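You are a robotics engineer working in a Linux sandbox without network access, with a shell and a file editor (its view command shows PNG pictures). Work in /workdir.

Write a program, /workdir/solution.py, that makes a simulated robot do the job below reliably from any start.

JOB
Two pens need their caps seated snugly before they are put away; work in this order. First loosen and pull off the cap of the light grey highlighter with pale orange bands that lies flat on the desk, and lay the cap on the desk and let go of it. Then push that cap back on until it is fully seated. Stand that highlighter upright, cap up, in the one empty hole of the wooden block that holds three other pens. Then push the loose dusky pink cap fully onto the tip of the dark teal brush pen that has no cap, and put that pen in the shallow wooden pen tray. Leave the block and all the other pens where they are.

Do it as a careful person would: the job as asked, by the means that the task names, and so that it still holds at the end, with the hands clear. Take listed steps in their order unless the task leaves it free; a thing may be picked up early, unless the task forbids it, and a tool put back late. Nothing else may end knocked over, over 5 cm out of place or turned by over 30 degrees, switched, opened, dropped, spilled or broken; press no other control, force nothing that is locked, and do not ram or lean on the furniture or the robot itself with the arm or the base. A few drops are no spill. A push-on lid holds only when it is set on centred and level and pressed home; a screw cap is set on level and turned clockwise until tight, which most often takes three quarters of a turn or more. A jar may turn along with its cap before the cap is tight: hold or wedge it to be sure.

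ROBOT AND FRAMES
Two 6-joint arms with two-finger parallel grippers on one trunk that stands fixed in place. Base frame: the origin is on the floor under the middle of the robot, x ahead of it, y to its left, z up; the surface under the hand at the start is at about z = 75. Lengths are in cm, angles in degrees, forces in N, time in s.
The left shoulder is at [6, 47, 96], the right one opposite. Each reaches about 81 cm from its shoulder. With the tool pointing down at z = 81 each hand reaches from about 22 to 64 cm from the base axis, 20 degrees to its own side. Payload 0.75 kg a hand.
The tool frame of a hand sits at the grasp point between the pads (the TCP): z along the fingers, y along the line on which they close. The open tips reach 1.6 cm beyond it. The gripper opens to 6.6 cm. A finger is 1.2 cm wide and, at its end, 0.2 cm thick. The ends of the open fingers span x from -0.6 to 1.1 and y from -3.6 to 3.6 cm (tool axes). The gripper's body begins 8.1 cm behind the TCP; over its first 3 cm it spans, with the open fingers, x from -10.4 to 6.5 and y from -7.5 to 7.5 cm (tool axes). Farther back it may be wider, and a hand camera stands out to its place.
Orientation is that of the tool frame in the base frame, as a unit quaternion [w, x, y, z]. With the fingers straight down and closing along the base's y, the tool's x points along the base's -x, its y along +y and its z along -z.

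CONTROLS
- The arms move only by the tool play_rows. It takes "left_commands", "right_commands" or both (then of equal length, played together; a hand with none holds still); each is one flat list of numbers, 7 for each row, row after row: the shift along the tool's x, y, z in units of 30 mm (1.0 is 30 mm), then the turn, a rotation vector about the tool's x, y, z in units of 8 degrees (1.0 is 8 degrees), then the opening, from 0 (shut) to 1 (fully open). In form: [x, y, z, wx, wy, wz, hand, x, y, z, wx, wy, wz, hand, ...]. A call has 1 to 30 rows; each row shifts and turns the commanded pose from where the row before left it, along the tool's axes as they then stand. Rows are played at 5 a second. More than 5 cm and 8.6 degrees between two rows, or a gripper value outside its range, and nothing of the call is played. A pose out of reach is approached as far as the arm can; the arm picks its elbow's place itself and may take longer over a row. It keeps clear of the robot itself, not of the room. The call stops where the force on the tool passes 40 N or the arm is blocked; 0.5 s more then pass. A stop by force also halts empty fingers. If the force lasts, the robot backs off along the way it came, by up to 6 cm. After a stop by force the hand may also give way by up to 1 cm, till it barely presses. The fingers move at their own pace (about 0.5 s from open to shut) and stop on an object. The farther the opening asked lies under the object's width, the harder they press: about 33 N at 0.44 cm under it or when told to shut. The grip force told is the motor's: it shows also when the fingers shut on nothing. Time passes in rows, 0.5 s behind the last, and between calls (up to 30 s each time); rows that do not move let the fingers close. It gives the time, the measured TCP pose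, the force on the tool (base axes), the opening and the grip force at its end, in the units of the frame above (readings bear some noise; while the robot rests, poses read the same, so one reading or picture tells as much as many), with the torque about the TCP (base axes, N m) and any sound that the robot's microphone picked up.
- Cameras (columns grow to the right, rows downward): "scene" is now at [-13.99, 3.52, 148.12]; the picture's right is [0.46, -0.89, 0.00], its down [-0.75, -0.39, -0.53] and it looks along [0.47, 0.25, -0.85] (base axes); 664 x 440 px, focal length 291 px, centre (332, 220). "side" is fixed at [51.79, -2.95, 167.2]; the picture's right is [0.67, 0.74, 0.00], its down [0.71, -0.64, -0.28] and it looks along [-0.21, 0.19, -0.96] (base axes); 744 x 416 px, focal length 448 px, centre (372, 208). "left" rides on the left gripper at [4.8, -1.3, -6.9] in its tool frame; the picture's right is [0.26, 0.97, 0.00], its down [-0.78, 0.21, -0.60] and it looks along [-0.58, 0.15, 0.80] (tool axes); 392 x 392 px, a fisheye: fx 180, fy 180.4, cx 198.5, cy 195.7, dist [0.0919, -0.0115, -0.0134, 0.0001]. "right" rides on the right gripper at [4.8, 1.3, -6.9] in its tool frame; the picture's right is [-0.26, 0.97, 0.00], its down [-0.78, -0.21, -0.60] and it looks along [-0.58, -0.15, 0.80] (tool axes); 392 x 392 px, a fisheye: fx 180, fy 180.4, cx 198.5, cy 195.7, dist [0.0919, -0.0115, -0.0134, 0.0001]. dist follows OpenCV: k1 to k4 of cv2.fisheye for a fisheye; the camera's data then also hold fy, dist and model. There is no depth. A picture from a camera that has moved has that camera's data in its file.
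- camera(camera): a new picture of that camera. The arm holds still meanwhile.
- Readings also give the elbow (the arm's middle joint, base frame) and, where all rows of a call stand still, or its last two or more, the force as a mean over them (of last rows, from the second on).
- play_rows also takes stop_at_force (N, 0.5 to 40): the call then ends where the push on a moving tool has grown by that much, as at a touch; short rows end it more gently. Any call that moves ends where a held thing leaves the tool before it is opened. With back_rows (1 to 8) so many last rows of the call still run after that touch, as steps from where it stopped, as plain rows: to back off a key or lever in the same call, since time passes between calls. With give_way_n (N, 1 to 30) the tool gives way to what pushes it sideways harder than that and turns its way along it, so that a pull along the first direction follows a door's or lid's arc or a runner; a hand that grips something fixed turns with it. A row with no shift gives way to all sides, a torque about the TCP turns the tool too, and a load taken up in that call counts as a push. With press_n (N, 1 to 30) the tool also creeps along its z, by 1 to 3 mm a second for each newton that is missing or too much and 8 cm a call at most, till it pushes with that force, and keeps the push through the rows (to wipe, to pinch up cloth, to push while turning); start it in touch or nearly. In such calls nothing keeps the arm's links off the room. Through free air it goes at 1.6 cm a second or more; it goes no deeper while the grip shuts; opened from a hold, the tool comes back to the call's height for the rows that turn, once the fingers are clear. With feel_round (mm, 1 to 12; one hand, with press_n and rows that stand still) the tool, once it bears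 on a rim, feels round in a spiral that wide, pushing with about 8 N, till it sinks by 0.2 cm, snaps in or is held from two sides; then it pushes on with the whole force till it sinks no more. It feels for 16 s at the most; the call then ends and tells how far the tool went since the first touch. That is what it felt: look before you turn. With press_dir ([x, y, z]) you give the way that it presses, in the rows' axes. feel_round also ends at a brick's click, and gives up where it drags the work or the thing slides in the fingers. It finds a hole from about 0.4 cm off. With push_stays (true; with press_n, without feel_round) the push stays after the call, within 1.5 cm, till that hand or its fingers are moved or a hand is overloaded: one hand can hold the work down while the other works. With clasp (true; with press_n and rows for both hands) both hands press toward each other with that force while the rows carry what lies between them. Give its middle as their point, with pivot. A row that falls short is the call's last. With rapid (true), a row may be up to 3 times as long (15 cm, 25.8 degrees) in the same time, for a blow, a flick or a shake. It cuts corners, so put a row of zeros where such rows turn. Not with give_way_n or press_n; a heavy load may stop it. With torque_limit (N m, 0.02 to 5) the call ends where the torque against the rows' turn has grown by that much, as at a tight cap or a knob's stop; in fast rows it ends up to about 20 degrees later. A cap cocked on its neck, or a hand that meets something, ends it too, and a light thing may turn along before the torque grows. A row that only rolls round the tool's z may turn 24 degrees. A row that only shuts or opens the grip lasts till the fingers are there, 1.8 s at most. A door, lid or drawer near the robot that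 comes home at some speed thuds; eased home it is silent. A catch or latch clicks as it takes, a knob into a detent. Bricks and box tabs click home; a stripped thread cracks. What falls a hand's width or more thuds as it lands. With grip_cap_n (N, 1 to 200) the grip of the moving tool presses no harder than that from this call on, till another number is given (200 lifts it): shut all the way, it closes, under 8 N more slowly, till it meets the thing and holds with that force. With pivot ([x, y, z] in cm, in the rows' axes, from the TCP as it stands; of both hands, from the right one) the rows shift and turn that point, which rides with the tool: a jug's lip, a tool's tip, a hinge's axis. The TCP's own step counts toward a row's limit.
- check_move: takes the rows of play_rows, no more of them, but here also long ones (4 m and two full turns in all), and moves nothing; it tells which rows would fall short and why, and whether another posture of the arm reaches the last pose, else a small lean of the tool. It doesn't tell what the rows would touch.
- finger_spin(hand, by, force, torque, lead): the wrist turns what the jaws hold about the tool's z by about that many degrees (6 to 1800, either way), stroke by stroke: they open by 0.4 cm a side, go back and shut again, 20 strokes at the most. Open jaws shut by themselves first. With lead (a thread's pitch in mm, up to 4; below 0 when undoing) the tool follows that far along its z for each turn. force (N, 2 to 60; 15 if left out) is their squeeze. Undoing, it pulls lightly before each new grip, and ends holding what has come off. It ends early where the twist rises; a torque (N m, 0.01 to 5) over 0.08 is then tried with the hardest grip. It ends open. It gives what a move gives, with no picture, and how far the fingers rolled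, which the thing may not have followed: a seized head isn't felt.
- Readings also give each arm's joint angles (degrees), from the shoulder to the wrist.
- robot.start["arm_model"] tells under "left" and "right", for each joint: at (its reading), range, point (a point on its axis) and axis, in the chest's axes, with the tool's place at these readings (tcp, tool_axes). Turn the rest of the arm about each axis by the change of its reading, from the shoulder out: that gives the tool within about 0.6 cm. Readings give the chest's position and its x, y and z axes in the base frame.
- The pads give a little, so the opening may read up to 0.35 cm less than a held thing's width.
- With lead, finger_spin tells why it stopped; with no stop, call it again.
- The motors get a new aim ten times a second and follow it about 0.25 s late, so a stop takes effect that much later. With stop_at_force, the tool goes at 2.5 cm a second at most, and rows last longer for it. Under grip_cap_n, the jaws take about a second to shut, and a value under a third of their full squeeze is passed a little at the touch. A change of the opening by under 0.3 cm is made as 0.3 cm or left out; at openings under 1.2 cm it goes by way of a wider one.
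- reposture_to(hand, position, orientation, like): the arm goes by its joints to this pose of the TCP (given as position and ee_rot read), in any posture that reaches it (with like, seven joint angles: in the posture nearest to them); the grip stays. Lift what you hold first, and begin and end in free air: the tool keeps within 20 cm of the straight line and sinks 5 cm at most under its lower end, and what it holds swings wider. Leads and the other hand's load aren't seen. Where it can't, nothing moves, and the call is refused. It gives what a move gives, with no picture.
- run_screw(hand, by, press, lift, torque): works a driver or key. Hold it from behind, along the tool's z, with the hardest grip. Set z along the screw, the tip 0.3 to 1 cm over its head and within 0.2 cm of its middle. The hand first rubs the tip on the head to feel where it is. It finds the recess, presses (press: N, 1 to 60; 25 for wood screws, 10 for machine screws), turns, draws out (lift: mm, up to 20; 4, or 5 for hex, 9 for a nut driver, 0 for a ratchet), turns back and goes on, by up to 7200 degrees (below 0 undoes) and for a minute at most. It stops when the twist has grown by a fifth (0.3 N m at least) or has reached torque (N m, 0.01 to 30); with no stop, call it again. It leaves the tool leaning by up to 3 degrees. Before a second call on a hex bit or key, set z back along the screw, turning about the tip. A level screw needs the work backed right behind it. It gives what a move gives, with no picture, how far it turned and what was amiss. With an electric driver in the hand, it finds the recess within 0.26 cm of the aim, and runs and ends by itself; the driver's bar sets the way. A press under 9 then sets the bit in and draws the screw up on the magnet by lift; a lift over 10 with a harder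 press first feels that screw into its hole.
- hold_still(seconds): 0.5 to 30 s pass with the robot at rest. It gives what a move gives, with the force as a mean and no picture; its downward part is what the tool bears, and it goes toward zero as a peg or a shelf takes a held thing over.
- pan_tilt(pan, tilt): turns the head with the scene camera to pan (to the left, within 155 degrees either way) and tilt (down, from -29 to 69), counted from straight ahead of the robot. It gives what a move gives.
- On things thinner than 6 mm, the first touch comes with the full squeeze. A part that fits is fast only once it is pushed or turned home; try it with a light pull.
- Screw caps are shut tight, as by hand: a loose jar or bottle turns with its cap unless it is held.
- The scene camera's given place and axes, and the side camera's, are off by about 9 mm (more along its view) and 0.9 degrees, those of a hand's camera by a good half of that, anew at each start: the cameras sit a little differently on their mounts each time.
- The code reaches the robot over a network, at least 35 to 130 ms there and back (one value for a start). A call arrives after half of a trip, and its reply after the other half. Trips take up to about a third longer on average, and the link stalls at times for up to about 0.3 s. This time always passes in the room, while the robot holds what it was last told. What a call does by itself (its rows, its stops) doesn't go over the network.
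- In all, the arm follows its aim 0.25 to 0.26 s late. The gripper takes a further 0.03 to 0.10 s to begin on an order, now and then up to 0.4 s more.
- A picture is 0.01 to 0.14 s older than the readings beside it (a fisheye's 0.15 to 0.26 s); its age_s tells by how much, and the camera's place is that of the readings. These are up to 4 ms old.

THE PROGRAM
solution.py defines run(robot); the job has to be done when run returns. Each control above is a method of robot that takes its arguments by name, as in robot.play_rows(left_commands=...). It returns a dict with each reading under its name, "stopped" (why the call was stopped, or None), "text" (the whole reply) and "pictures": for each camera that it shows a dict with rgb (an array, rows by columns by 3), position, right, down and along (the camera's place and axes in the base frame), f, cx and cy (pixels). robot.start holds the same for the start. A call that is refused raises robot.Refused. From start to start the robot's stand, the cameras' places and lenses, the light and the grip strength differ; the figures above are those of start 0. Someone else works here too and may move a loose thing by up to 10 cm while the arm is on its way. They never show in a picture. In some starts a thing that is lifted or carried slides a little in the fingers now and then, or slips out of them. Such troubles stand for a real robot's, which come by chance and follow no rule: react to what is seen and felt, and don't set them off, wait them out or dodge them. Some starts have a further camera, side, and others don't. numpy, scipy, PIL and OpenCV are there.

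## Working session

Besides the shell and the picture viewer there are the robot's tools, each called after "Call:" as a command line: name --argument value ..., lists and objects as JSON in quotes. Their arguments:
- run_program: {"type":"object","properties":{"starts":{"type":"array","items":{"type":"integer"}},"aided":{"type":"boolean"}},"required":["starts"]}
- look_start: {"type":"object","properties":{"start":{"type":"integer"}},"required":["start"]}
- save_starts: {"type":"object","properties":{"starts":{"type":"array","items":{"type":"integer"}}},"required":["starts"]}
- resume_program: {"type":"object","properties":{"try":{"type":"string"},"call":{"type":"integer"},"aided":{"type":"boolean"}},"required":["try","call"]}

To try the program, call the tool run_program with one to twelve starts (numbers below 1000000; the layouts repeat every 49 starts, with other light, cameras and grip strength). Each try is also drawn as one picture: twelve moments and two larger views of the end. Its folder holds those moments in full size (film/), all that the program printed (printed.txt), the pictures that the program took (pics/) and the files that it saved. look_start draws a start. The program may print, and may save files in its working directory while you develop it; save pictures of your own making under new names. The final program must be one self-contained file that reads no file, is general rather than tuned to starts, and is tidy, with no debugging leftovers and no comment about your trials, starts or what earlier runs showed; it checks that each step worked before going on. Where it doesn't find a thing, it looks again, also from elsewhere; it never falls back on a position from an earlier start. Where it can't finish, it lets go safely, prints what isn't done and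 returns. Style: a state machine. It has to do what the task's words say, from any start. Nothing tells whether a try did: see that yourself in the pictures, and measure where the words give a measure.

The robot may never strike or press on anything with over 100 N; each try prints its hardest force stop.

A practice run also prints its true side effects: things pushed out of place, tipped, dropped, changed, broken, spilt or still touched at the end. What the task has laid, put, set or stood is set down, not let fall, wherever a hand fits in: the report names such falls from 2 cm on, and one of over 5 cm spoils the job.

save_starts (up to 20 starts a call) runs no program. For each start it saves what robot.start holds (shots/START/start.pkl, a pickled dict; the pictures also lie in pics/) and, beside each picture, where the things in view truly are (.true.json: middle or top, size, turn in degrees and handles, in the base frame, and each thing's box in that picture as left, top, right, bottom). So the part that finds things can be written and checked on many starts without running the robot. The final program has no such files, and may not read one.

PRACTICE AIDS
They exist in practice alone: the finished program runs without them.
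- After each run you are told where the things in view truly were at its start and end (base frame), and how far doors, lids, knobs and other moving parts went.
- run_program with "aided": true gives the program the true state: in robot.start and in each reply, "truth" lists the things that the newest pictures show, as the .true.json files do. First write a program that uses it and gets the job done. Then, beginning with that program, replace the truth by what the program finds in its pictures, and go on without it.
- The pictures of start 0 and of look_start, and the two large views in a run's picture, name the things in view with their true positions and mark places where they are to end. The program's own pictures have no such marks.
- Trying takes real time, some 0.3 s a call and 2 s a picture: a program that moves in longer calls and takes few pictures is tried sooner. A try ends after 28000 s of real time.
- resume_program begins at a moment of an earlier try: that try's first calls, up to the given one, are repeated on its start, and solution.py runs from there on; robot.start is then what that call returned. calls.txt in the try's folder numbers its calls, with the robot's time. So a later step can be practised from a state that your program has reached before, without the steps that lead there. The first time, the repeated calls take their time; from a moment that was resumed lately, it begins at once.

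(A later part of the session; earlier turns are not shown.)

```bash
cd /workdir/dev; cat p_find.py; cat dbg.py
```

```text
# ---------------------------------------------------------------- the things and where they are

# Where along a thing it may be pinched, which of its ends is on the camera's side, and how the hand may lean.
Grasp = namedtuple("Grasp", "places facing leans", defaults=[(28, 20, 10)])


class Cap:
    """A loose thing. It lies at a pose on the desk, or has a hold in a hand."""

    def __init__(self, name, pieces, colour, grasp):
        self.name, self.pieces, self.colour, self.grasp = name, pieces, colour, grasp
        self.forms = {False: (Rod(pieces), Rod(pieces, alone=True))}  # by "capped": its shape, and what tells it apart
        self.capped, self.in_doubt = False, False
        self.pose = self.hold = self.first_hold = None
        self.last_place, self.wrong_places = None, []

    @property
    def shape(self):
        return self.forms[self.capped][0]

    @property
    def middle(self):
        return self.pose.point(self.shape.centre)

    def balls(self, pose):
        along = np.linspace(self.shape.back, self.shape.front, 9)
        return np.c_[pose.point(np.outer(along, EX)), np.full(9, self.shape.radius)]

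    def unlikely(self, place):
        """What speaks against the thing's lying at a place, in points of a score."""
        far = 0.0 if self.last_place is None else min(norm((place - self.last_place)[:2]), 30)
        return 0.004 * far + 0.2 * sum(norm(place - wrong) < 3.5 for wrong in self.wrong_places)


class Pen(Cap):
    def __init__(self, name, barrel, tip, cap, colour, grasp):
        super().__init__(name, barrel, colour, grasp)
        self.cap, self.tip, self.tip_length = cap, tip, tip[-1][1]
        self.forms = {capped: (Rod(barrel + front), Rod([p for p in barrel if p[0] > -3] + front, behind=None))
                      for capped, front in ((False, tip), (True, cap.pieces))}

    def with_cap_at(self, gap):
        """What shows of the pen and of its cap while the cap's mouth is so far from the shoulder."""
        if gap > self.tip_length:
            return self.forms[False][0], self.cap.shape
        pieces = self.pieces + [piece for piece in self.tip if piece[1] < gap + 0.3]
        return Rod(pieces, before=None), Rod(self.cap.pieces, behind=WOOD if gap > self.tip[-1][0] else pieces[-1][4])

    def above_hole(self, depth):
        """What shows of the pen while its foot is so deep in a hole."""
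        start = self.shape.back + max(depth, 0)
        pieces = [(max(p[0], start), *p[1:]) for p in self.shape.pieces if p[1] > start + 0.2]
        return Rod(pieces, behind=WOOD if depth < 0 else None)


class Holder:
    """The block or the tray."""

    def __init__(self, name):
        self.name, self.known = name, False
        self.pose = self.shape = None


CELL = 1 / 3
DESK_CELLS = np.moveaxis(np.mgrid[18:70:CELL, -47:47:CELL], 0, -1)


class TopView:
    """The desk as from straight above, at some height over it, with colours as steps from that of the wood."""

    def __init__(self, view, above):
        self.places = np.dstack([DESK_CELLS, np.full(DESK_CELLS.shape[:2], DESK + above)])
        pixels = view.pixels(self.places)
        features, self.clear = view.sample(view.features, pixels), view.sample(view.clear, pixels) > 0.9
        seen = features[self.clear]
        usual = np.median(seen[seen[:, 1] <= np.median(seen[:, 1])], axis=0)
        wooden = self.clear & (np.linalg.norm(features - usual, axis=-1) < 0.3)
        share = ndimage.gaussian_filter(wooden * 1.0, 4 / CELL)[..., None]
        wood = ndimage.gaussian_filter(features * wooden[..., None], (4 / CELL, 4 / CELL, 0))
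        self.steps = features - (wood + 0.02 * usual) / (share + 0.02)

    def streaks(self, colour):
        """The cells that show a narrow thing of a colour."""
        strength = self.steps @ unit(colour)
        ridge = ndimage.gaussian_filter(strength, 0.7) - ndimage.gaussian_filter(strength, 2.5)
        return self.clear & (likeness(self.steps, np.array(colour)) > 0.3) & (ridge > 0.1 * norm(colour))

    def bare(self):
        return self.clear & (np.linalg.norm(ndimage.gaussian_filter(self.steps, (1, 1, 0)), axis=-1) < 0.22)


def search(view, shape, anchor, places, count):
    """The best level poses of a shape that put its anchor point near one of the places: (score, pose)."""
    if not len(places):
        return []
    places = places[::1 + len(places) // 1000]
    turns = np.array([rotation(UP * angle) for angle in rad(np.arange(0, 360, 6.0))])
    origins, turns = (places[:, None] - turns @ anchor).reshape(-1, 3), np.tile(turns, (len(places), 1, 1))
    scores, middles, found = view.score(shape, origins, turns), origins + turns @ shape.centre, []
    for _ in range(count):
        k = scores.argmax()
        found.append(view.climb(shape, Pose(origins[k], turns[k]), (0.8, 0.4, 0, 0, 0, 4), pull=0.003, seeds=200))
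        scores[(np.linalg.norm(middles - middles[k], axis=1) < 3) & (turns[:, :, 0] @ turns[k, :, 0] > 0.9)] = -1
    return found


def best_of(matches):
    return max(matches, key=lambda match: match[0], default=(-np.inf, None))


def inside(points, pose, half):
    """Whether points lie over a rectangle."""
    return (np.abs(pose.local(points)[..., :2]) < half[:2]).all(-1)


class Desk:
    """What is known about the desk."""

    def __init__(self):
        marker_cap = Cap("highlighter's cap", MARKER_CAP, SLATE, Grasp((2.1,), -1))
        brush_cap = Cap("pink cap", BRUSH_CAP, PINK, Grasp((2.8,), -1))
        self.marker = Pen("highlighter", MARKER_BARREL, MARKER_TIP, marker_cap, GREY, Grasp((-3.5, -4.2, -5.0), 1))
        self.brush = Pen("brush pen", BRUSH_BARREL, BRUSH_TIP, brush_cap, TEAL, Grasp((-2.2, -1.6, -3.2), 1))
        self.marker.capped = True
        self.block, self.tray = Holder("block"), Holder("tray")
        self.hole = None  # where along the block its empty hole is
        self.lane = None  # from where to where across the tray its floor is free
        self.bare = None  # the cells where nothing lies

    def things(self):
        return [self.marker, self.marker.cap, self.brush, self.brush.cap]

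    def boxes(self, filled=False):
        """The obstacles, with the block's hole empty or filled: {name: (pose, half size)}."""
        if self.block.pose is None or self.tray.pose is None:
            return {"unseen": (level((50, 0, DESK), 0), np.array([28, 60, 16.0]))}
        block, pens = self.block.pose, HOLES if filled else HOLES[HOLES != self.hole]
        return {"block": (block.shifted(-BLOCK_HALF[2] * UP), BLOCK_HALF),
                "pens": (slid(block, (pens[0] + pens[-1]) / 2).shifted(UP * PENS_ABOVE / 2),
                         np.array([(pens[-1] - pens[0]) / 2 + 0.7, 0.9, PENS_ABOVE / 2])),
                "tray": (self.tray.pose.shifted(-UP * TRAY_RIM / 2), np.r_[TRAY_HALF + 0.5, TRAY_RIM / 2])}

    def find_holders(self, view):
        """Looks for the block and the tray unless they are known, and tells whether both are."""
        if not self.block.known:
            self.find_block(view)
        if not self.tray.known:
            self.find_tray(view)
        return self.block.known and self.tray.known

    def find_block(self, view):
        top = TopView(view, 2 * BLOCK_HALF[2] + 4)
        places, matches = top.places[top.streaks(DARK)], []
        for _, pose in search(view, block_shape(HOLES[0]), np.array([HOLES[-1], 0, 4]), places, 5):
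            matches += [(*view.climb(block_shape(hole), slid(pose, shift), (0.4, 0.5, 0, 0, 0, 6), 0.003, 200), hole)
                        for hole, shift in product(HOLES, (0, -2.6))]
        for _, pose, _ in sorted(matches, key=lambda match: match[0])[-1:]:
            matches += [(*view.climb(block_shape(hole), pose, (1.5, 1.0, 0, 0, 0, 15), 0.001, 4000), hole)
                        for hole in HOLES]
        score, *found = best_of(matches)
        if score > 0.5:
            self.block.pose, self.hole = found
            self.block.shape, self.block.known = block_shape(self.hole), True

    def find_tray(self, view):
        """Finds the tray and, where it is not as it was seen before, the free lane of its floor."""
        top = TopView(view, TRAY_RIM)
        pens = top.places.reshape(-1, 3)[ndimage.gaussian_filter(top.streaks(TEAL) * 1.0, 4 / CELL).argmax()]
        places = top.places[::2, ::2].reshape(-1, 3)
        places = places[np.linalg.norm(places - pens, axis=1) < 9]
        _, pose = best_of(search(view, TRAY_SHAPE, np.zeros(3), places, 8))
        if pose is None or view.climb(TRAY_SHAPE, pose, (1.0, 1.0, 1.5, 0, 0, 2), 0.001)[0] < 0.48:
            return
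        self.tray.known = True
        if self.tray.pose and norm(pose.p - self.tray.pose.p) < 3:
            return
        floor = pose.local(top.places[inside(top.places, pose, TRAY_HALF - [4, 1.5]) & ~top.bare()])[:, 1]
        counts, steps = np.histogram(floor, np.arange(-TRAY_HALF[1], TRAY_HALF[1] + 0.1, 0.5))
        taken = np.r_[-TRAY_HALF[1], steps[:-1][counts > 2 / CELL ** 2] + 0.25, TRAY_HALF[1]]
        widest = np.diff(taken).argmax()
        self.lane = taken[widest:widest + 2]
        self.tray.pose, self.tray.shape = pose, TRAY_SHAPE

    def with_other_pens(self, places, margin):
        """Whether places are in the block or, within a margin, in the filled part of the tray."""
        across_tray = self.tray.pose.local(places)[..., 1]
        in_lane = (across_tray > self.lane[0] + margin) & (across_tray < self.lane[1] - margin)
        return (inside(places, self.block.pose, BLOCK_HALF)
                | inside(places, self.tray.pose, TRAY_HALF + margin) & ~in_lane)

    def find(self, thing, view, near=None):
        """Looks for a thing, anywhere or only near a place, and notes where it most likely lies."""
        shape, margin = thing.shape, 0.6 if near is None else 3.0
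        top = TopView(view, shape.radius)
        places = top.places[top.streaks(thing.colour)]
        places = places[~self.with_other_pens(places, margin)]
        if near is not None:
            places = places[np.linalg.norm(places - near, axis=1) < 14]
        alone = Rod(shape.pieces, alone=True)
        _, pose = best_of((view.rate(alone, pose) - thing.unlikely(pose.point(shape.centre)), pose)
                          for score, pose in search(view, shape, shape.centre, places, 24)
                          if score > 0.33 and not self.with_other_pens(pose.point(shape.centre), margin))
        thing.pose = pose or thing.pose
        return pose is not None

    def mouth(self):
        return self.block.pose.point(self.hole * EX)

    def marker_at_hole(self):
        """Whether the highlighter was last had over the hole."""
        return self.marker.last_place is not None and norm((self.marker.last_place - self.mouth())[:2]) < 3

    def clearance(self):
        """A function that tells how far points on the desk are from everything else."""
        places = np.dstack([DESK_CELLS, np.full(DESK_CELLS.shape[:2], DESK)])
        free = (self.bare & ~inside(places, self.tray.pose, TRAY_HALF + 0.5)
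                & ~inside(places, self.block.pose, BLOCK_HALF + 3))
        for thing in self.things():
            for ball in thing.balls(thing.pose) if thing.pose else []:
                free &= np.linalg.norm(places - ball[:3], axis=-1) > 1.5
        distance = ndimage.distance_transform_edt(np.pad(free, 1))[1:-1, 1:-1] * CELL
        return lambda points: ndimage.map_coordinates(distance, (points[:, :2] - DESK_CELLS[0, 0]).T / CELL, order=1)


import pickle, time, traceback, functools, os
np.set_printoptions(precision=2, suppress=True, linewidth=200)
LOG = open('log.txt', 'w')
def say(*a):
    print(*a, file=LOG, flush=True)
class Spy:
    def __init__(s, robot):
        s.r = robot; s.start = robot.start; s.Refused = robot.Refused; s.log = []; s.n = 0; s.last = robot.start; s.truth = {}
        s.upd(robot.start)
    def upd(s, rep):
        for t in rep.get('truth', []): s.truth[t['name']] = dict(t, call=s.n)
    def __getattr__(s, name):
        def call(**kw):
            rep = getattr(s.r, name)(**kw); s.n += 1
            if 'time' in rep: s.last = rep
            s.upd(rep)
            if rep.get('stopped') or 'heard' in rep.get('text', ''):
                say('  !!', s.n, name, rep.get('stopped'), [l for l in rep['text'].split('\n') if 'heard' in l])
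            for l in rep.get('text', '').split('\n'):
                if 'out of reach' in l: say('  !! SHORT', s.n, l.replace('out of reach, approached as far as the arm can', '')[:230])
            return rep
        return call
SPY = None
TRUE = {'highlighter': 'apricot highlighter', "highlighter's cap": 'apricot highlighter cap', 'pink cap': 'rose pen cap', 'brush pen': 'rose brush pen'}
def tru(thing):
    t = SPY.truth.get(TRUE[thing.name])
    return '' if not t or t['call'] < SPY.n - 2 else f"true {t['centre']} y{t['yaw']} t{t['tilt']}"
def fp(p): return f"{p.p} hd {np.degrees(np.arctan2(p.R[1,0],p.R[0,0])):.1f} el {np.degrees(np.arcsin(np.clip(p.R[2,0],-1,1))):.1f}"
def fhold(h):
    c = h.local(PINCH); return f"hold at {c[0]:.2f} y {c[1]:.2f} deep {c[2]:.2f} lean {np.degrees(np.arcsin(abs(h.R[2,0]))):.1f} yaw {np.degrees(np.arcsin(h.R[1,0])):.1f}"
def draw(view, sights, Z=2):
    im = cv2.resize(np.ascontiguousarray(view.rgb[..., ::-1].astype(np.uint8)), None, fx=Z, fy=Z, interpolation=cv2.INTER_CUBIC)
    for S in sights:
        if S.view is not view: continue
        px = S.outline(S.body.place())[1]
        for p, g in zip(px, np.sqrt(S.weights / S.shape.weight)):
            a = tuple(np.round(((p + .5) * Z - .5) * 16).clip(-1e5, 1e5).astype(int).tolist())
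            cv2.circle(im, a, 18, (0, int(255 * min(1, 2 * g)), int(255 * min(1, 2 - 2 * g))), -1, cv2.LINE_AA, 4)
    return im
def dump(look, tag=''):
    os.makedirs('looks', exist_ok=True)
    for arm, v in look.views.items():
        im = draw(v, look.sights); cv2.putText(im, f'{SPY.n} {arm.side} {tag}', (4, 20), 0, .7, (255, 255, 255), 2)
        cv2.imwrite(f'look_{SPY.n:03d}_{arm.side[0]}.jpg', im, [1, 88])
def wrap(cls, name, after=None, before=None):
    f = getattr(cls, name)
    @functools.wraps(f)
    def g(self, *a, **k):
        if before: before(self, *a, **k)
        r = f(self, *a, **k)
        if after: after(self, r, *a, **k)
        return r
    setattr(cls, name, g)
def _keep(look, r):
    dump(look)
    say(f'   look {SPY.n}', [round(S.view.rate(S.shape, S.body.place()), 2) for S in look.sights])
    for arm in look.hands:
        say(f'      {arm.side[0]} w {arm.width} bias', arm.bias.p, np.degrees(rotation_vector(arm.bias.R)), *((fhold(arm.load.hold), tru(arm.load)) if arm.load else ()))
wrap(Look, 'keep', _keep)
_see = Look.see
LAST = [0]; STATE_ = ['']
wrap(View, 'climb', lambda s, r, *a, **k: LAST.__setitem__(0, r[0]))
_match = Hands.match
def match(view, thing):
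    r = _match(view, thing); say(f'   SEE {SPY.n} {STATE_[0]} - {thing.name.replace(" ", "_")} match {SURE} {r[0]:.2f}'); return r
Hands.match = staticmethod(match)
def see(self, arm, shape, body, slack, least=0.0, name=None):
    try:
        r = _see(self, arm, shape, body, slack, least, name); say(f'   SEE {SPY.n} {STATE_[0]} {arm.side[0]} {(name or "-").replace(" ", "_")} {"held" if body is self.loads.get(arm) else "seen"} {least} {LAST[0]:.2f}'); return r
    except Trouble:
        S = Sight(self.views[arm], shape, body); sc = S.view.climb(shape, body.place(), slack)[0]; S.measure(body.place(), 2); self.sights.append(S); dump(self, 'FAIL'); say('   see failed', SPY.n, arm.side, name, round(sc, 2)); raise
Look.see = see
wrap(Rig, 'move', lambda s, r, goals, *a, **k: say(f'   move {SPY.n}', *(f"{arm.side[0]} err {arm.hand.point(PINCH) - g.point(PINCH)} {arm.hand.gap(g)[1]:.1f}deg at {arm.hand.point(PINCH)}" for arm, g in goals.items())))
wrap(Rig, 'travel', lambda s, r, arm, g, *o: say(f'   travel {SPY.n} {arm.side[0]} to', g.point(PINCH), 'err', arm.hand.point(PINCH) - g.point(PINCH), 'margin', round(arm.chain.margin(arm.q)), np.degrees(arm.q).round()))
wrap(Hands, 'recognise', lambda s, r, arm, t: say('  recognised', t.name, t.capped, fp(slid(t.pose, t.shape.centre[0])), tru(t)))
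wrap(Hands, 'pinch', None, lambda s, t, pick: say('  pinch', t.name, pick.arm.side, round(pick.ease, 1), fhold(pick.hold), 'roll', pick.roll))
wrap(Hands, 'free_place', lambda s, r, *a, **k: say('  place', fp(r)))
wrap(Desk, 'find', lambda s, r, t, v, near=None: say('  find', t.name, r, r and fp(slid(t.pose, t.shape.centre[0])), r and round(v.rate(t.shape, t.pose), 2), tru(t)))
wrap(Desk, 'find_block', lambda s, r, v: say('  block', s.block.known and (fp(s.block.pose), s.hole, round(v.rate(s.block.shape, s.block.pose), 2))))
wrap(Desk, 'find_tray', lambda s, r, v: say('  tray', s.tray.known and (s.lane, fp(s.tray.pose), round(v.rate(s.tray.shape, s.tray.pose), 2))))
wrap(Capping, 'plan', lambda s, r: say('  meeting', fp(r[0]), 'ups', r[0].R[:, 2], r[1].R[:, 2]))
def _obs(s, r, *a, **k):
    T = [SPY.truth.get(TRUE[t.name]) for t in (s.pen, s.cap)]
    say('  MISFIT', np.array(r), 'true gap', T[0] and T[1] and round(norm(np.subtract(T[0]['centre'], T[1]['centre'])) + s.pen.forms[False][0].centre[0] - s.cap.shape.centre[0], 2))
wrap(Capping, 'observe', _obs)
wrap(Standing, 'plan', lambda s, r, *a, **k: say('  behind', s.behind))
def _hole(s, look, arms, slack):
    say('  HOLE', s.desk.mouth(), s.arm.load and np.array(s.misfit()), tru(s.pen))
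    if len(arms) == 1:
        home = s.pen_at(-HOLE_DEPTH); shows, pose = look.views[s.watcher].climb(s.pen.above_hole(HOLE_DEPTH), home, (0.3, 0.2, 0.2, 0, 2, 2))
        say('  stands', SPY.n, 'held' if s.arm.load else 'free', round(shows, 2), home.local(pose.p))
wrap(Standing, 'observe', _hole)
wrap(Laying, 'plan', lambda s, r: say('  lane', fp(r), np.array(s.leeway(r))))
wrap(Laying, 'lies_inside', lambda s, r: say('  inside', r, np.array(s.leeway(s.tray.inverse() * s.pen.pose)), tru(s.pen)))
REC = []
_play = Rig.play
def play(self, aims):
    before = {a: (a.q.copy(), a.aim.copy(), a.band(a.q)) for a in aims}
    try: _play(self, aims)
    finally:
        for a, p in aims.items(): REC.append(dict(n=SPY.n, side=a.side, q0=before[a][0], aim0=before[a][1], band=before[a][2], aims=np.array(p), q1=a.q.copy(), load=a.load and a.load.name, path=PATHS.get(a), t=SPY.last['time']))
        PATHS.clear()
Rig.play = play
PATHS = {}
wrap(Rig, 'follow', None, lambda s, paths, free=True: PATHS.update({a: (np.array(p), free) for a, p in paths.items()}))
def snapshot(job):
    robot = job.robot; job.robot = job.rig.robot = None
    try: pickle.dump(job.__dict__, open(f'state_{SPY.n:03d}.pkl', 'wb'))
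    except Exception as e: say('no snapshot', e)
    job.robot = job.rig.robot = robot
for _n in list(Job.STEPS) + ['prepare', 'survey', 'clear', 'examine', 'recover', 'give_up']:
    wrap(Job, _n, None, (lambda n: lambda s: STATE_.__setitem__(0, n) or say(f'== {n} call {SPY.n} t {SPY.last["time"]} cpu {time.process_time():.0f}'))(_n))
_init = Trouble.__init__
def _trouble(self, *a):
    _init(self, *a); say('  TROUBLE', SPY.n, *a)
Trouble.__init__ = _trouble
def run(robot):
    global SPY
    SPY = Spy(robot); job = Job(SPY); job.TRIES = int(DEV_TRIES)
    try: job.run()
    except Exception: say(traceback.format_exc()); print(traceback.format_exc()[-600:])
    pickle.dump(REC, open('rec.pkl', 'wb'))
    say('END', SPY.n, SPY.last['time'], job.todo)
```

```bash
cd /workdir/runs; ls 031_start255 | head -30; cat 031_start255/printed.txt; cat 031_start1480/printed.txt; sed -n 255,300p 031_start255/calls.txt | cut -c1-200; ls 031_start255/pics | sed -n 1,400p | tr '\n' ' ' | sed 's/[0-9a-z_]*\.json //g'
```

```text
calls.txt
film
film.png
pics
printed.txt
solution.py
cap_brush: the brush pen slipped out of the fingers
cap_brush: the fingers missed the pink cap
recover: the brush pen does not lie where it was seen
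cap_brush: the brush pen does not lie where it was seen
cap_brush: the brush pen does not lie where it was seen
cap_brush: the brush pen does not lie where it was seen
Not done: push the pink cap onto the brush pen; put the brush pen in the tray; see that the brush pen lies in the tray; see that the highlighter still stands
recap: a move ended early: stopped in row 1 (left hand): the force on the tool passed its limit at 40 N (the readings are from after the stop); the commanded pose is now the measured one
cap_brush: the brush pen slipped out of the fingers
255 537.2 s play_rows
256 537.3 s camera
257 537.3 s camera
258 539.8 s play_rows
259 541.7 s play_rows
260 543.5 s play_rows
261 543.5 s camera
262 543.6 s camera
263 545.8 s play_rows
264 547.6 s play_rows
265 547.6 s camera
266 547.7 s camera
267 550.8 s play_rows
268 552.6 s play_rows
269 554.4 s play_rows
270 554.4 s camera
271 554.4 s camera
272 557.5 s play_rows
273 559.3 s play_rows
274 559.3 s camera
275 559.4 s camera
276 562.3 s play_rows
277 564.1 s play_rows
278 564.1 s camera
279 564.2 s camera
280 566.0 s play_rows
281 566.7 s reposture_to
282 567.5 s reposture_to
283 568.5 s hold_still
284 570.1 s play_rows
285 572.9 s play_rows
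286 579.5 s play_rows
287 586.1 s play_rows
288 586.8 s play_rows
289 590.5 s play_rows
290 592.8 s play_rows
291 594.8 s play_rows
292 596.7 s play_rows
293 598.7 s play_rows
294 600.6 s play_rows
295 602.6 s play_rows
296 604.6 s play_rows
297 606.5 s play_rows
298 607.5 s play_rows
299 609.9 s play_rows
300 612.6 s play_rows
000_left.png 000_right.png 000_scene.png 000_side.png 003_left.png 006_right.png 008_scene.png 015_right.png 020_right.png 025_right.png 034_right.png 046_right.png 047_left.png 052_right.png 053_left.png 058_right.png 059_left.png 062_right.png 063_left.png 075_right.png 076_left.png 096_left.png 099_left.png 103_left.png 107_left.png 114_left.png 123_right.png 124_left.png 127_right.png 128_left.png 132_right.png 133_left.png 137_right.png 138_left.png 143_right.png 144_left.png 146_right.png 147_left.png 150_right.png 151_left.png 156_right.png 157_left.png 168_right.png 169_left.png 192_right.png 196_right.png 200_right.png 203_right.png 210_right.png 216_left.png 219_left.png 220_right.png 224_left.png 225_right.png 227_left.png 228_right.png 230_left.png 231_right.png 233_left.png 234_right.png 238_left.png 244_scene.png 248_left.png 252_left.png 256_left.png 263_left.png 268_right.png 272_right.png 276_right.png 284_right.png 293_left.png 294_right.png 298_left.png 299_right.png 303_left.png 304_right.png 308_left.png 309_right.png 313_left.png 314_right.png 317_left.png 318_right.png 321_left.png 322_right.png 348_right.png 351_scene.png 353_right.png 356_scene.png 360_left.png 364_left.png 367_left.png 375_left.png 384_left.png 385_right.png 389_left.png 390_right.png 394_left.png 395_right.png 397_left.png 398_right.png 422_left.png 428_scene.png 431_left.png 437_scene.png 440_left.png 446_scene.png 449_left.png 
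```

```bash
cd /workdir/dev; cat p_geom.py; cat lib.py; cat mont.py; cat sm.sh; cat it.sh
```

```text
"""Caps a highlighter and a brush pen, and puts them away.

The head camera finds the things. All fine work is done by sight of the hand cameras, which fit the outlines of the
things to their pictures. The state machine is the class Job, at the end.
"""
from collections import Counter, namedtuple
from contextlib import suppress
from itertools import product

import cv2
import numpy as np
from scipy import ndimage
from scipy.spatial.transform import Rotation

SIDES = ("left", "right")
EX, EY, UP = np.eye(3)
PINCH = np.array([0.35, 0.0, 1.15])  # where a rod's axis passes between the fingertips, in the tool's frame
rad = np.radians


def norm(v):
    return float(np.linalg.norm(v))


def unit(v):
    v = np.asarray(v, float)
    return v / (np.linalg.norm(v, axis=-1, keepdims=True) + 1e-12)


def across(v, axis):
    """The part of v that is square to the unit vector axis."""
    return v - axis * (v @ axis)


def heading(degrees):
    return np.array([np.cos(rad(degrees)), np.sin(rad(degrees)), 0.0])


def angle_between(a, b):
    return float(np.degrees(np.arccos(np.clip(unit(a) @ unit(b), -1, 1))))


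def rotation(vector):
    return cv2.Rodrigues(np.asarray(vector, float))[0]


def rotation_vector(matrix):
    return Rotation.from_matrix(matrix).as_rotvec()


def turning(a, b):
    """The smallest rotation that takes direction a to direction b."""
    return rotation(unit(np.cross(a, b)) * rad(angle_between(a, b)))


class Pose:
    """A place p and an orientation R."""

    def __init__(self, p, R):
        self.p, self.R = np.array(p, float), np.array(R, float)

    def __mul__(self, other):
        return Pose(self.point(other.p), self.R @ other.R)

    def inverse(self):
        return Pose(-self.R.T @ self.p, self.R.T)

    def point(self, local):
        return np.asarray(local, float) @ self.R.T + self.p

    def local(self, point):
        return (np.asarray(point, float) - self.p) @ self.R

    def shifted(self, by):
        return Pose(self.p + by, self.R)

    def turned(self, by, about):
        return Pose(about + by @ (self.p - about), by @ self.R)

    def towards(self, other, share):
        turn = rotation_vector(self.R.T @ other.R)
        return Pose(self.p + share * (other.p - self.p), self.R @ rotation(share * turn))

    def gap(self, other):
        """Distance in cm and in degrees."""
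        return norm(other.p - self.p), np.degrees(norm(rotation_vector(self.R.T @ other.R)))


HERE = Pose(np.zeros(3), np.eye(3))


class Chain:
    """Kinematics of one arm, in the base frame."""

    WEIGHTS = np.array([1, 1, 1, 20, 20, 20.0])

    def __init__(self, start, side):
        model = start["arm_model"][side]
        chest = Pose(start["chest position"], np.array(start["chest axes"], float).T)
        self.used = [i for i, axis in enumerate(model["axis"]) if norm(axis) > 0.5]
        self.at = rad(np.array(model["at"])[self.used])
        self.limits = rad(np.array(model["range"])[self.used])
        self.points = chest.point(np.array(model["point"])[self.used])
        self.axes = unit(np.array(model["axis"])[self.used] @ chest.R.T)
        axes = Rotation.from_matrix(np.array(model["tool_axes"]).T).as_matrix()
        self.tool = chest * Pose(model["tcp"], axes)

    def links(self, q):
        """The tool's pose, and a point on and the axis of every joint."""
        R, t, points, axes = np.eye(3), np.zeros(3), [], []
        for axis, point, turn in zip(self.axes, self.points, q - self.at):
            points.append(R @ point + t)
            axes.append(R @ axis)
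            step = rotation(axis * turn)
            t, R = t + R @ (point - step @ point), R @ step
        return Pose(t, R) * self.tool, np.array(points), np.array(axes)

    def pose(self, q):
        return self.links(q)[0]

    def jacobian(self, q):
        pose, points, axes = self.links(q)
        return pose, np.vstack([np.cross(axes, pose.p - points).T, axes.T])

    def solve(self, goal, q):
        """Joint angles for a pose, iterated from q, and what is left of the error."""
        q = np.array(q, float)
        for _ in range(40):
            pose, J = self.jacobian(q)
            error = np.r_[goal.p - pose.p, rotation_vector(goal.R @ pose.R.T)] * self.WEIGHTS
            if norm(error) < 1e-3:
                break
            J = J * self.WEIGHTS[:, None]
            step = np.linalg.solve(J.T @ J + np.eye(6) * min(4.0, error @ error + 1e-3), J.T @ error)
            q += step * min(1.0, 0.5 / np.abs(step).max())
        return q, norm(error)

    def posture(self, goal):
        """The elbow-up, wrist-down joint angles for a pose, or None where it is out of reach."""
        shoulder, wrist = self.points[1], goal.point(self.tool.local(self.points[4]))
        out, was = wrist - shoulder, self.points[4] - shoulder
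        if norm(out) > norm(self.points[2] - shoulder) + norm(self.points[4] - self.points[2]):
            return None
        swing = np.arctan2(np.cross(was, out)[2], was[:2] @ out[:2]) * self.axes[0][2]
        q = np.array([self.at[0] + swing, rad(30), rad(70), 0.0, rad(60), 0.0])
        turn = self.pose(q).R.T @ goal.R
        q[5] = np.arctan2(turn[1, 0] - turn[0, 1], turn[0, 0] + turn[1, 1]) * np.sign(self.axes[5] @ self.tool.R[:, 2])
        q, error = self.solve(goal, q)
        if q[4] < 0:
            q, error = self.solve(goal, q * [1, 1, 1, 1, -1, 1] + [0, 0, 0, np.pi, 0, np.pi])
        return (q + np.pi) % (2 * np.pi) - np.pi if error < 0.05 else None

    def margin(self, q):
        """Degrees that the tool can turn before a joint is at its limit, the elbow stretched or the wrist straight."""
        if q is None:
            return -90.0
        to_limits = np.minimum(q - self.limits[:, 0], self.limits[:, 1] - q)
        to_limits[[3, 5]] *= abs(np.sin(q[4]))
        return float(np.degrees(min(*to_limits, q[2] - rad(22), q[4] - rad(15))))

    def allowed(self, q):
        return np.clip(q, self.limits[:, 0] + rad(2.5), self.limits[:, 1] - rad(2.5))


def grasp_frame(axis, approach, lean):
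    """Tool axes for holding a rod whose axis points to the camera's side, that end leading by lean degrees."""
    approach = unit(across(np.asarray(approach, float), axis))
    z = np.cos(rad(lean)) * approach + np.sin(rad(lean)) * axis
    x = np.cos(rad(lean)) * axis - np.sin(rad(lean)) * approach
    return np.column_stack([x, np.cross(z, x), z])


def camera_pose(picture):
    axes = np.array([picture["right"], picture["down"], picture["along"]], float).T
    return Pose(picture["position"], Rotation.from_matrix(axes).as_matrix())


def level(place, degrees):
    """A pose that is only turned about the vertical."""
    return Pose(place, rotation(UP * rad(degrees)))


def upright(pose, up):
    """The same rod, with its z axis rolled towards a direction."""
    x = pose.R[:, 0]
    z = unit(across(up, x))
    return Pose(pose.p, np.column_stack([x, np.cross(z, x), z]))


def rolled(pose, degrees):
    return pose * Pose(np.zeros(3), rotation(EX * rad(degrees)))


def slid(pose, by):
    return pose.shifted(by * pose.R[:, 0])
import sys, os, pickle, json, glob, time
for f in os.environ.get('PARTS', 'p_geom p_arm p_see p_shape p_find p_work p_cap p_put p_job').split():
    exec(compile(open(f'/workdir/dev/{f}.py').read(), f + '.py', 'exec'))
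np.set_printoptions(precision=2, suppress=True, linewidth=200)
from mont import mont
def tool(rep, side):
    w, x, y, z = rep[side + '_ee_rot']; return Pose(rep[side + '_position'], Rotation.from_quat([x, y, z, w]).as_matrix())
def campose(p):
    return Pose(p['position'], Rotation.from_matrix(np.array([p['right'], p['down'], p['along']]).T).as_matrix())
def shots(folder):
    """(n, side, picture, last readings, truth)"""
    st, log = pickle.load(open(f'/workdir/runs/{folder}/log.pkl', 'rb'))
    last = st; out = [(0, c, p, st, {t['name']: t for t in st.get('truth', [])}) for c, p in st['pictures'].items()]
    for n, name, kw, rep in log:
        if 'left_position' in rep: last = rep
        for c, p in rep.get('pictures', {}).items(): out.append((n, c, p, last, {t['name']: t for t in rep.get('truth', [])}))
    return out
def start(s): return pickle.load(open(f'/workdir/shots/{s}/start.pkl', 'rb'))
def overlay(view, items, Z=3, reach=2.5, crop=None, text=''):
    im = cv2.resize(np.ascontiguousarray(view.rgb[..., ::-1].astype(np.uint8)), None, fx=Z, fy=Z, interpolation=cv2.INTER_CUBIC)
    cs, _ = cv2.findContours(cv2.resize((view.clear > .5).astype(np.uint8), None, fx=Z, fy=Z, interpolation=cv2.INTER_NEAREST), cv2.RETR_LIST, cv2.CHAIN_APPROX_NONE)
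    cv2.drawContours(im, cs, -1, (200, 120, 0), 1)
    allp = []
    for shape, pose in items:
        S = Sight(view, shape, Body(pose)); S.measure(pose, reach); px = S.outline(pose)[1]; allp.append(px)
        for p, t, g in zip(px, S.targets, np.sqrt(S.weights / shape.weight)):
            a = tuple(np.round(((p + .5) * Z - .5) * 16).clip(-1e5, 1e5).astype(int).tolist()); b = tuple(np.round(((t + .5) * Z - .5) * 16).clip(-1e5, 1e5).astype(int).tolist())
            if g > .25: cv2.line(im, a, b, (255, 0, 255), 1, cv2.LINE_AA, 4)
            cv2.circle(im, a, 20, (0, int(255 * min(1, 2 * g)), int(255 * min(1, 2 - 2 * g))), -1, cv2.LINE_AA, 4)
    if crop:
        allp = np.vstack(allp); c = (np.clip(allp, 0, np.array(view.rgb.shape[1::-1])).max(0) + np.clip(allp, 0, np.array(view.rgb.shape[1::-1])).min(0)) / 2 * Z
        im = cv2.getRectSubPix(im, (int(crop[0] * Z), int(crop[1] * Z)), (float(round(c[0])) + .5, float(round(c[1])) + .5))
    cv2.putText(im, text, (4, 14), 0, .45, (0, 0, 0), 3); cv2.putText(im, text, (4, 14), 0, .45, (255, 255, 255), 1)
    return im
def filepic(path):
    p = json.load(open(path + '.json')); p['rgb'] = np.ascontiguousarray(cv2.imread(path + '.png')[..., ::-1]); return p
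I0 = Pose([0, 0, 0], np.eye(3))
_cal = {}
def mount(s, side):
    if (s, side) not in _cal:
        st = start(s) if isinstance(s, int) else pickle.load(open(f'/workdir/runs/{s}/log.pkl', 'rb'))[0]
        p = st['pictures'][side]; m = tool(st, side).inverse() * campose(p)
        v = View(p, Body(m)); b = Body(I0, [.5, .5, .5, .3, .3, .3]); S = Sight(v, fingertips(st[side + '_gripper_width']), b)
        S.measure(v.climb(S.shape, I0, [.5, .5, .5, .3, .3, .3])[1], 2.5); fit([S]); _cal[s, side] = b.pose.inverse() * m
    return _cal[s, side]
def rectify(view, pose, x0, x1, S=60, half=1.0):
    e = pose.local(view.camera.place().p); t = unit(np.cross(EX, e))
    xs = np.arange(x0, x1, 1 / S); ys = np.arange(-half, half, 1 / S)
    P = pose.point(xs[None, :, None] * EX + ys[:, None, None] * t)
    im = cv2.remap(np.ascontiguousarray(view.rgb[..., ::-1].astype(np.uint8)), view.pixels(P).astype(np.float32), None, cv2.INTER_CUBIC)
    return im
def drawprof(im, rod, x0, S=60, half=1.0):
    im = im.copy()
    for a, b, r0, r1, c in rod.pieces:
        for sg in (1, -1): cv2.line(im, (int((a - x0) * S), int((half + sg * r0) * S)), (int((b - x0) * S), int((half + sg * r1) * S)), (0, 255, 0), 1)
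        cv2.line(im, (int((a - x0) * S), int((half + r0) * S)), (int((a - x0) * S), int((half + r0) * S) + 8), (0, 255, 0), 1)
    for k in range(int(np.ceil(x0)), int(x0 + im.shape[1] / S) + 1):
        cv2.line(im, (int((k - x0) * S), 0), (int((k - x0) * S), 8), (0, 0, 0), 1); cv2.putText(im, str(k), (int((k - x0) * S) + 2, 14), 0, .4, (0, 0, 0), 1)
    return im
def tagged(folder):
    st, log = pickle.load(open(f'/workdir/runs/{folder}/log.pkl', 'rb')); last = st; out = {}
    for n, name, kw, rep in log:
        if 'left_position' in rep: last = rep
        if name == 'camera': out[kw.get('tag', n), kw['camera']] = (rep['pictures'][kw['camera']], last)
    return out

def handview(s, p, last, c, slack=(1,1,.6,3,3,3)):
    hand = Body(tool(last, c), slack); v = View(p, Body(mount(s, c), parent=hand)); w = last[c + '_gripper_width']
    for sign in (1, -1):
        H = (FINGER_HULL + [0, w / 2, 0]) * [1, sign, 1]; v.hide(hand.pose.point(H))
    return v, hand
def picof(run, n):
    calls = [int(l.split()[0]) for l in open(f'/workdir/runs/{run}/calls.txt') if l.split()[-1] == 'camera']
    fs = sorted((f for f in glob.glob(f'/workdir/runs/{run}/pics/*.png') if not os.path.basename(f).startswith('000')), key=lambda f: int(os.path.basename(f).split('_')[0]))
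    return filepic(fs[calls.index(n)][:-4])
import sys, cv2, numpy as np
def mont(files, out, cols=2, scale=2.0):
    ims=[]
    for f in files:
        i=cv2.imread(f) if isinstance(f,str) else f
        i=cv2.resize(i,None,fx=scale,fy=scale,interpolation=cv2.INTER_CUBIC if scale>1 else cv2.INTER_AREA)
        if isinstance(f,str): cv2.putText(i,f.split('/')[-1],(5,18),0,0.6,(0,255,255),1)
        ims.append(i)
    h=max(i.shape[0] for i in ims); w=max(i.shape[1] for i in ims)
    rows=(len(ims)+cols-1)//cols
    M=np.zeros((rows*h,cols*w,3),np.uint8)
    for k,i in enumerate(ims): M[k//cols*h:k//cols*h+i.shape[0],k%cols*w:k%cols*w+i.shape[1]]=i
    cv2.imwrite(out,M)
if __name__=='__main__':
    mont(sys.argv[3:], '/workdir/m.png', int(sys.argv[1]), float(sys.argv[2]))
#!/bin/bash
cd /workdir/runs; for d in $(ls -d $1*); do echo "#### $d"; grep -E "^==|TROUBLE|stands|inside|!!|Trace|Error${2:+|$2}" $d/log.txt | cut -c1-170 | awk '/^==/{printf "%s@%s ", $2, $4; n=1; next} /heard: (pop|snap).\]/{printf "%s ", substr($NF,1,4); n=1; next} {if(n)print ""; n=0; print}'; echo; done
cd /workdir/runs; for d in $1*; do echo "## $d"; awk '/^==/{if(s)print s; s=""} /meeting/{gsub(/[][]/," "); s=s sprintf("(%d,%d,%d) ",$2,$3,$6)} /snap/{s=s "SNAP "} /MISFIT/{gsub(/[][]/," "); s=s sprintf("%.1f/%.2f/%.0f%s ",$2,$3,$4,$5==1?"":"*")} /HOLE/{gsub(/[][]/," "); if($5!="None")s=s sprintf("h%.1f/%.2f/%.0f ",$5,$6,$7)}' $d/log.txt; done
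```

```bash
cd /workdir/runs/031_start255/pics; python ../../../dev/mont.py 4 1.15 293_left.png 294_right.png 303_left.png 304_right.png 308_left.png 309_right.png 313_left.png 314_right.png 317_left.png 318_right.png 321_left.png 322_right.png
```

```text
(no output)
```

View /workdir/m.png

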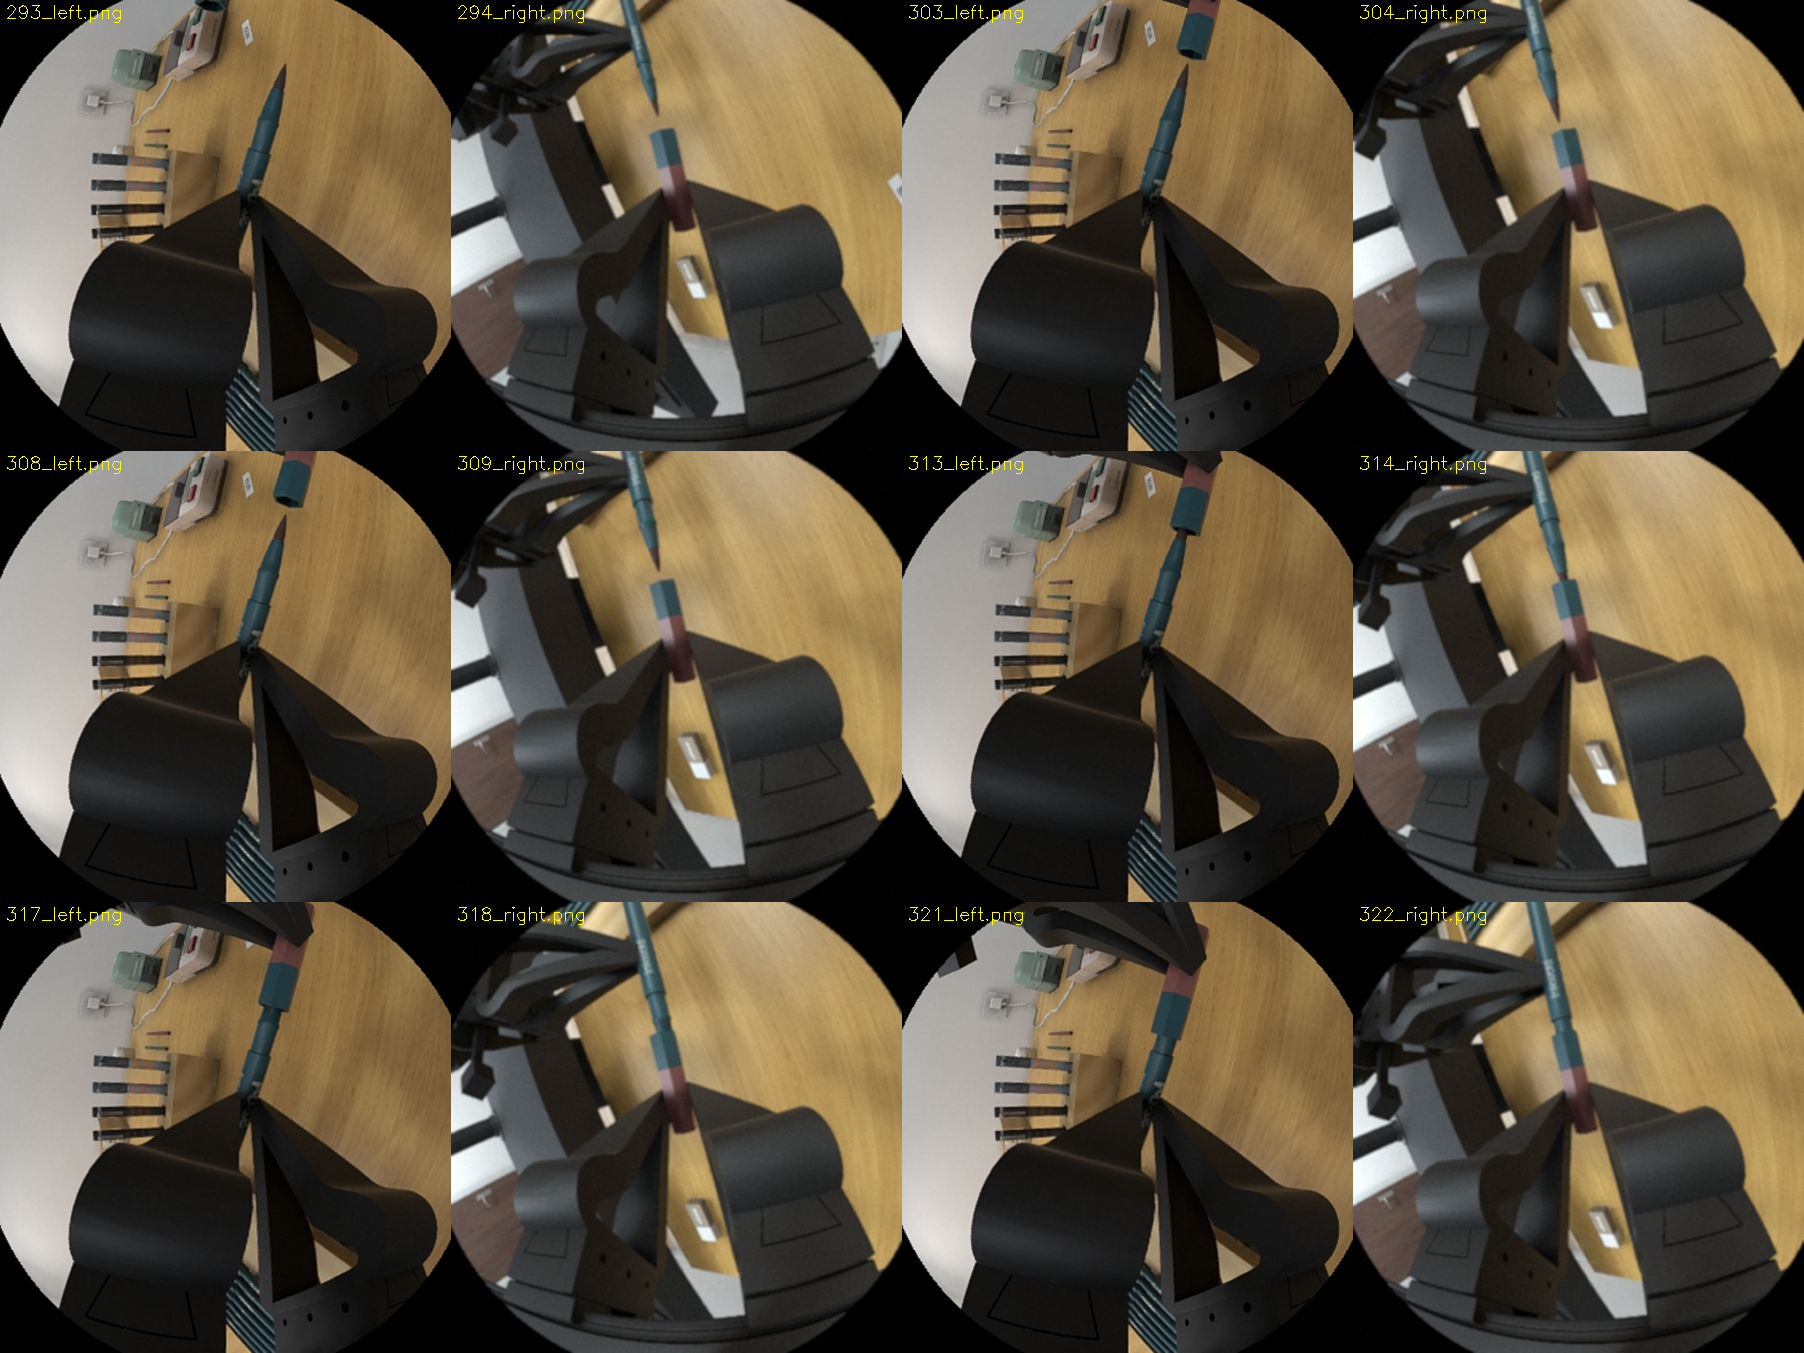

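```bash
cd /workdir/runs/031_start255/pics; ls ../../031_start1480/pics/*.png | xargs -n1 basename | tr '\n' ' '; python ../../../dev/mont.py 4 1.15 248_left.png 252_left.png 256_left.png 263_left.png ../../032_start255/pics/$(ls ../../032_start255/pics | grep left.png | sed -n 26p) ../../032_start255/pics/$(ls ../../032_start255/pics | grep left.png | sed -n 27p) ../../032_start255/pics/$(ls ../../032_start255/pics | grep left.png | sed -n 28p) ../../032_start255/pics/$(ls ../../032_start255/pics | grep left.png | sed -n 29p); cat 263_left.json; sed -n 205,232p ../calls.txt
```

```text
000_left.png 000_right.png 000_scene.png 000_side.png 002_left.png 005_right.png 007_scene.png 014_right.png 019_right.png 022_right.png 031_right.png 043_right.png 044_left.png 049_right.png 050_left.png 055_right.png 056_left.png 058_right.png 059_left.png 072_right.png 073_left.png 099_left.png 101_left.png 105_left.png 108_left.png 137_right.png 141_scene.png 143_right.png 148_right.png 152_right.png 159_right.png 163_left.png 168_left.png 172_left.png 179_left.png 188_right.png 189_left.png 191_right.png 192_left.png 196_right.png 197_left.png 201_right.png 202_left.png 205_right.png 206_left.png 208_right.png 209_left.png 216_right.png 217_left.png 238_right.png 242_right.png 245_right.png 248_right.png 255_right.png 259_left.png 262_left.png 263_right.png 267_left.png 268_right.png 270_left.png 271_right.png 273_left.png 274_right.png 276_left.png 277_right.png 281_left.png 288_scene.png 292_left.png 295_left.png 299_left.png 307_left.png 311_right.png 314_right.png 317_right.png 325_right.png 334_left.png 335_right.png 339_left.png 340_right.png 344_left.png 345_right.png 350_left.png 351_right.png 353_left.png 354_right.png 383_right.png 386_scene.png 389_right.png 392_scene.png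 397_left.png 400_left.png 403_left.png 409_left.png 415_left.png 416_right.png 420_left.png 421_right.png 424_left.png 425_right.png 428_left.png 429_right.png 438_left.png 439_right.png 443_left.png 444_right.png 448_left.png 449_right.png 451_left.png 452_right.png 456_left.png 457_right.png 461_left.png 462_right.png 465_left.png 466_right.png 468_left.png 469_right.png 473_left.png 474_right.png 482_left.png 483_right.png 492_left.png 495_left.png 498_left.png 509_left.png 512_scene.png 516_left.png 517_left.png {"position": [48.4, 14.71, 89.4], "right": [-0.2123, 0.9508, -0.2257], "down": [0.8826, 0.2857, 0.3733], "along": [0.4194, -0.12, -0.8998], "f": 180.0, "cx": 198.5, "cy": 195.7, "fy": 180.4, "dist": [0.0919, -0.0115, -0.0134, 0.0001], "model": "fisheye", "age_s": 0.232}205 415.7 s pan_tilt
206 415.7 s camera
207 419.8 s play_rows
208 426.4 s play_rows
209 427.5 s play_rows
210 427.5 s camera
211 429.2 s play_rows
212 432.0 s play_rows
213 434.0 s play_rows
214 434.1 s camera
215 435.8 s play_rows
216 438.5 s play_rows
217 438.6 s camera
218 440.7 s play_rows
219 442.4 s play_rows
220 444.8 s play_rows
221 445.7 s play_rows
222 447.3 s play_rows
223 450.2 s play_rows
224 450.3 s camera
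225 452.0 s play_rows
226 458.6 s play_rows
227 462.5 s play_rows
228 462.6 s camera
229 464.2 s play_rows
230 467.0 s play_rows
231 469.2 s play_rows
232 469.2 s camera
```

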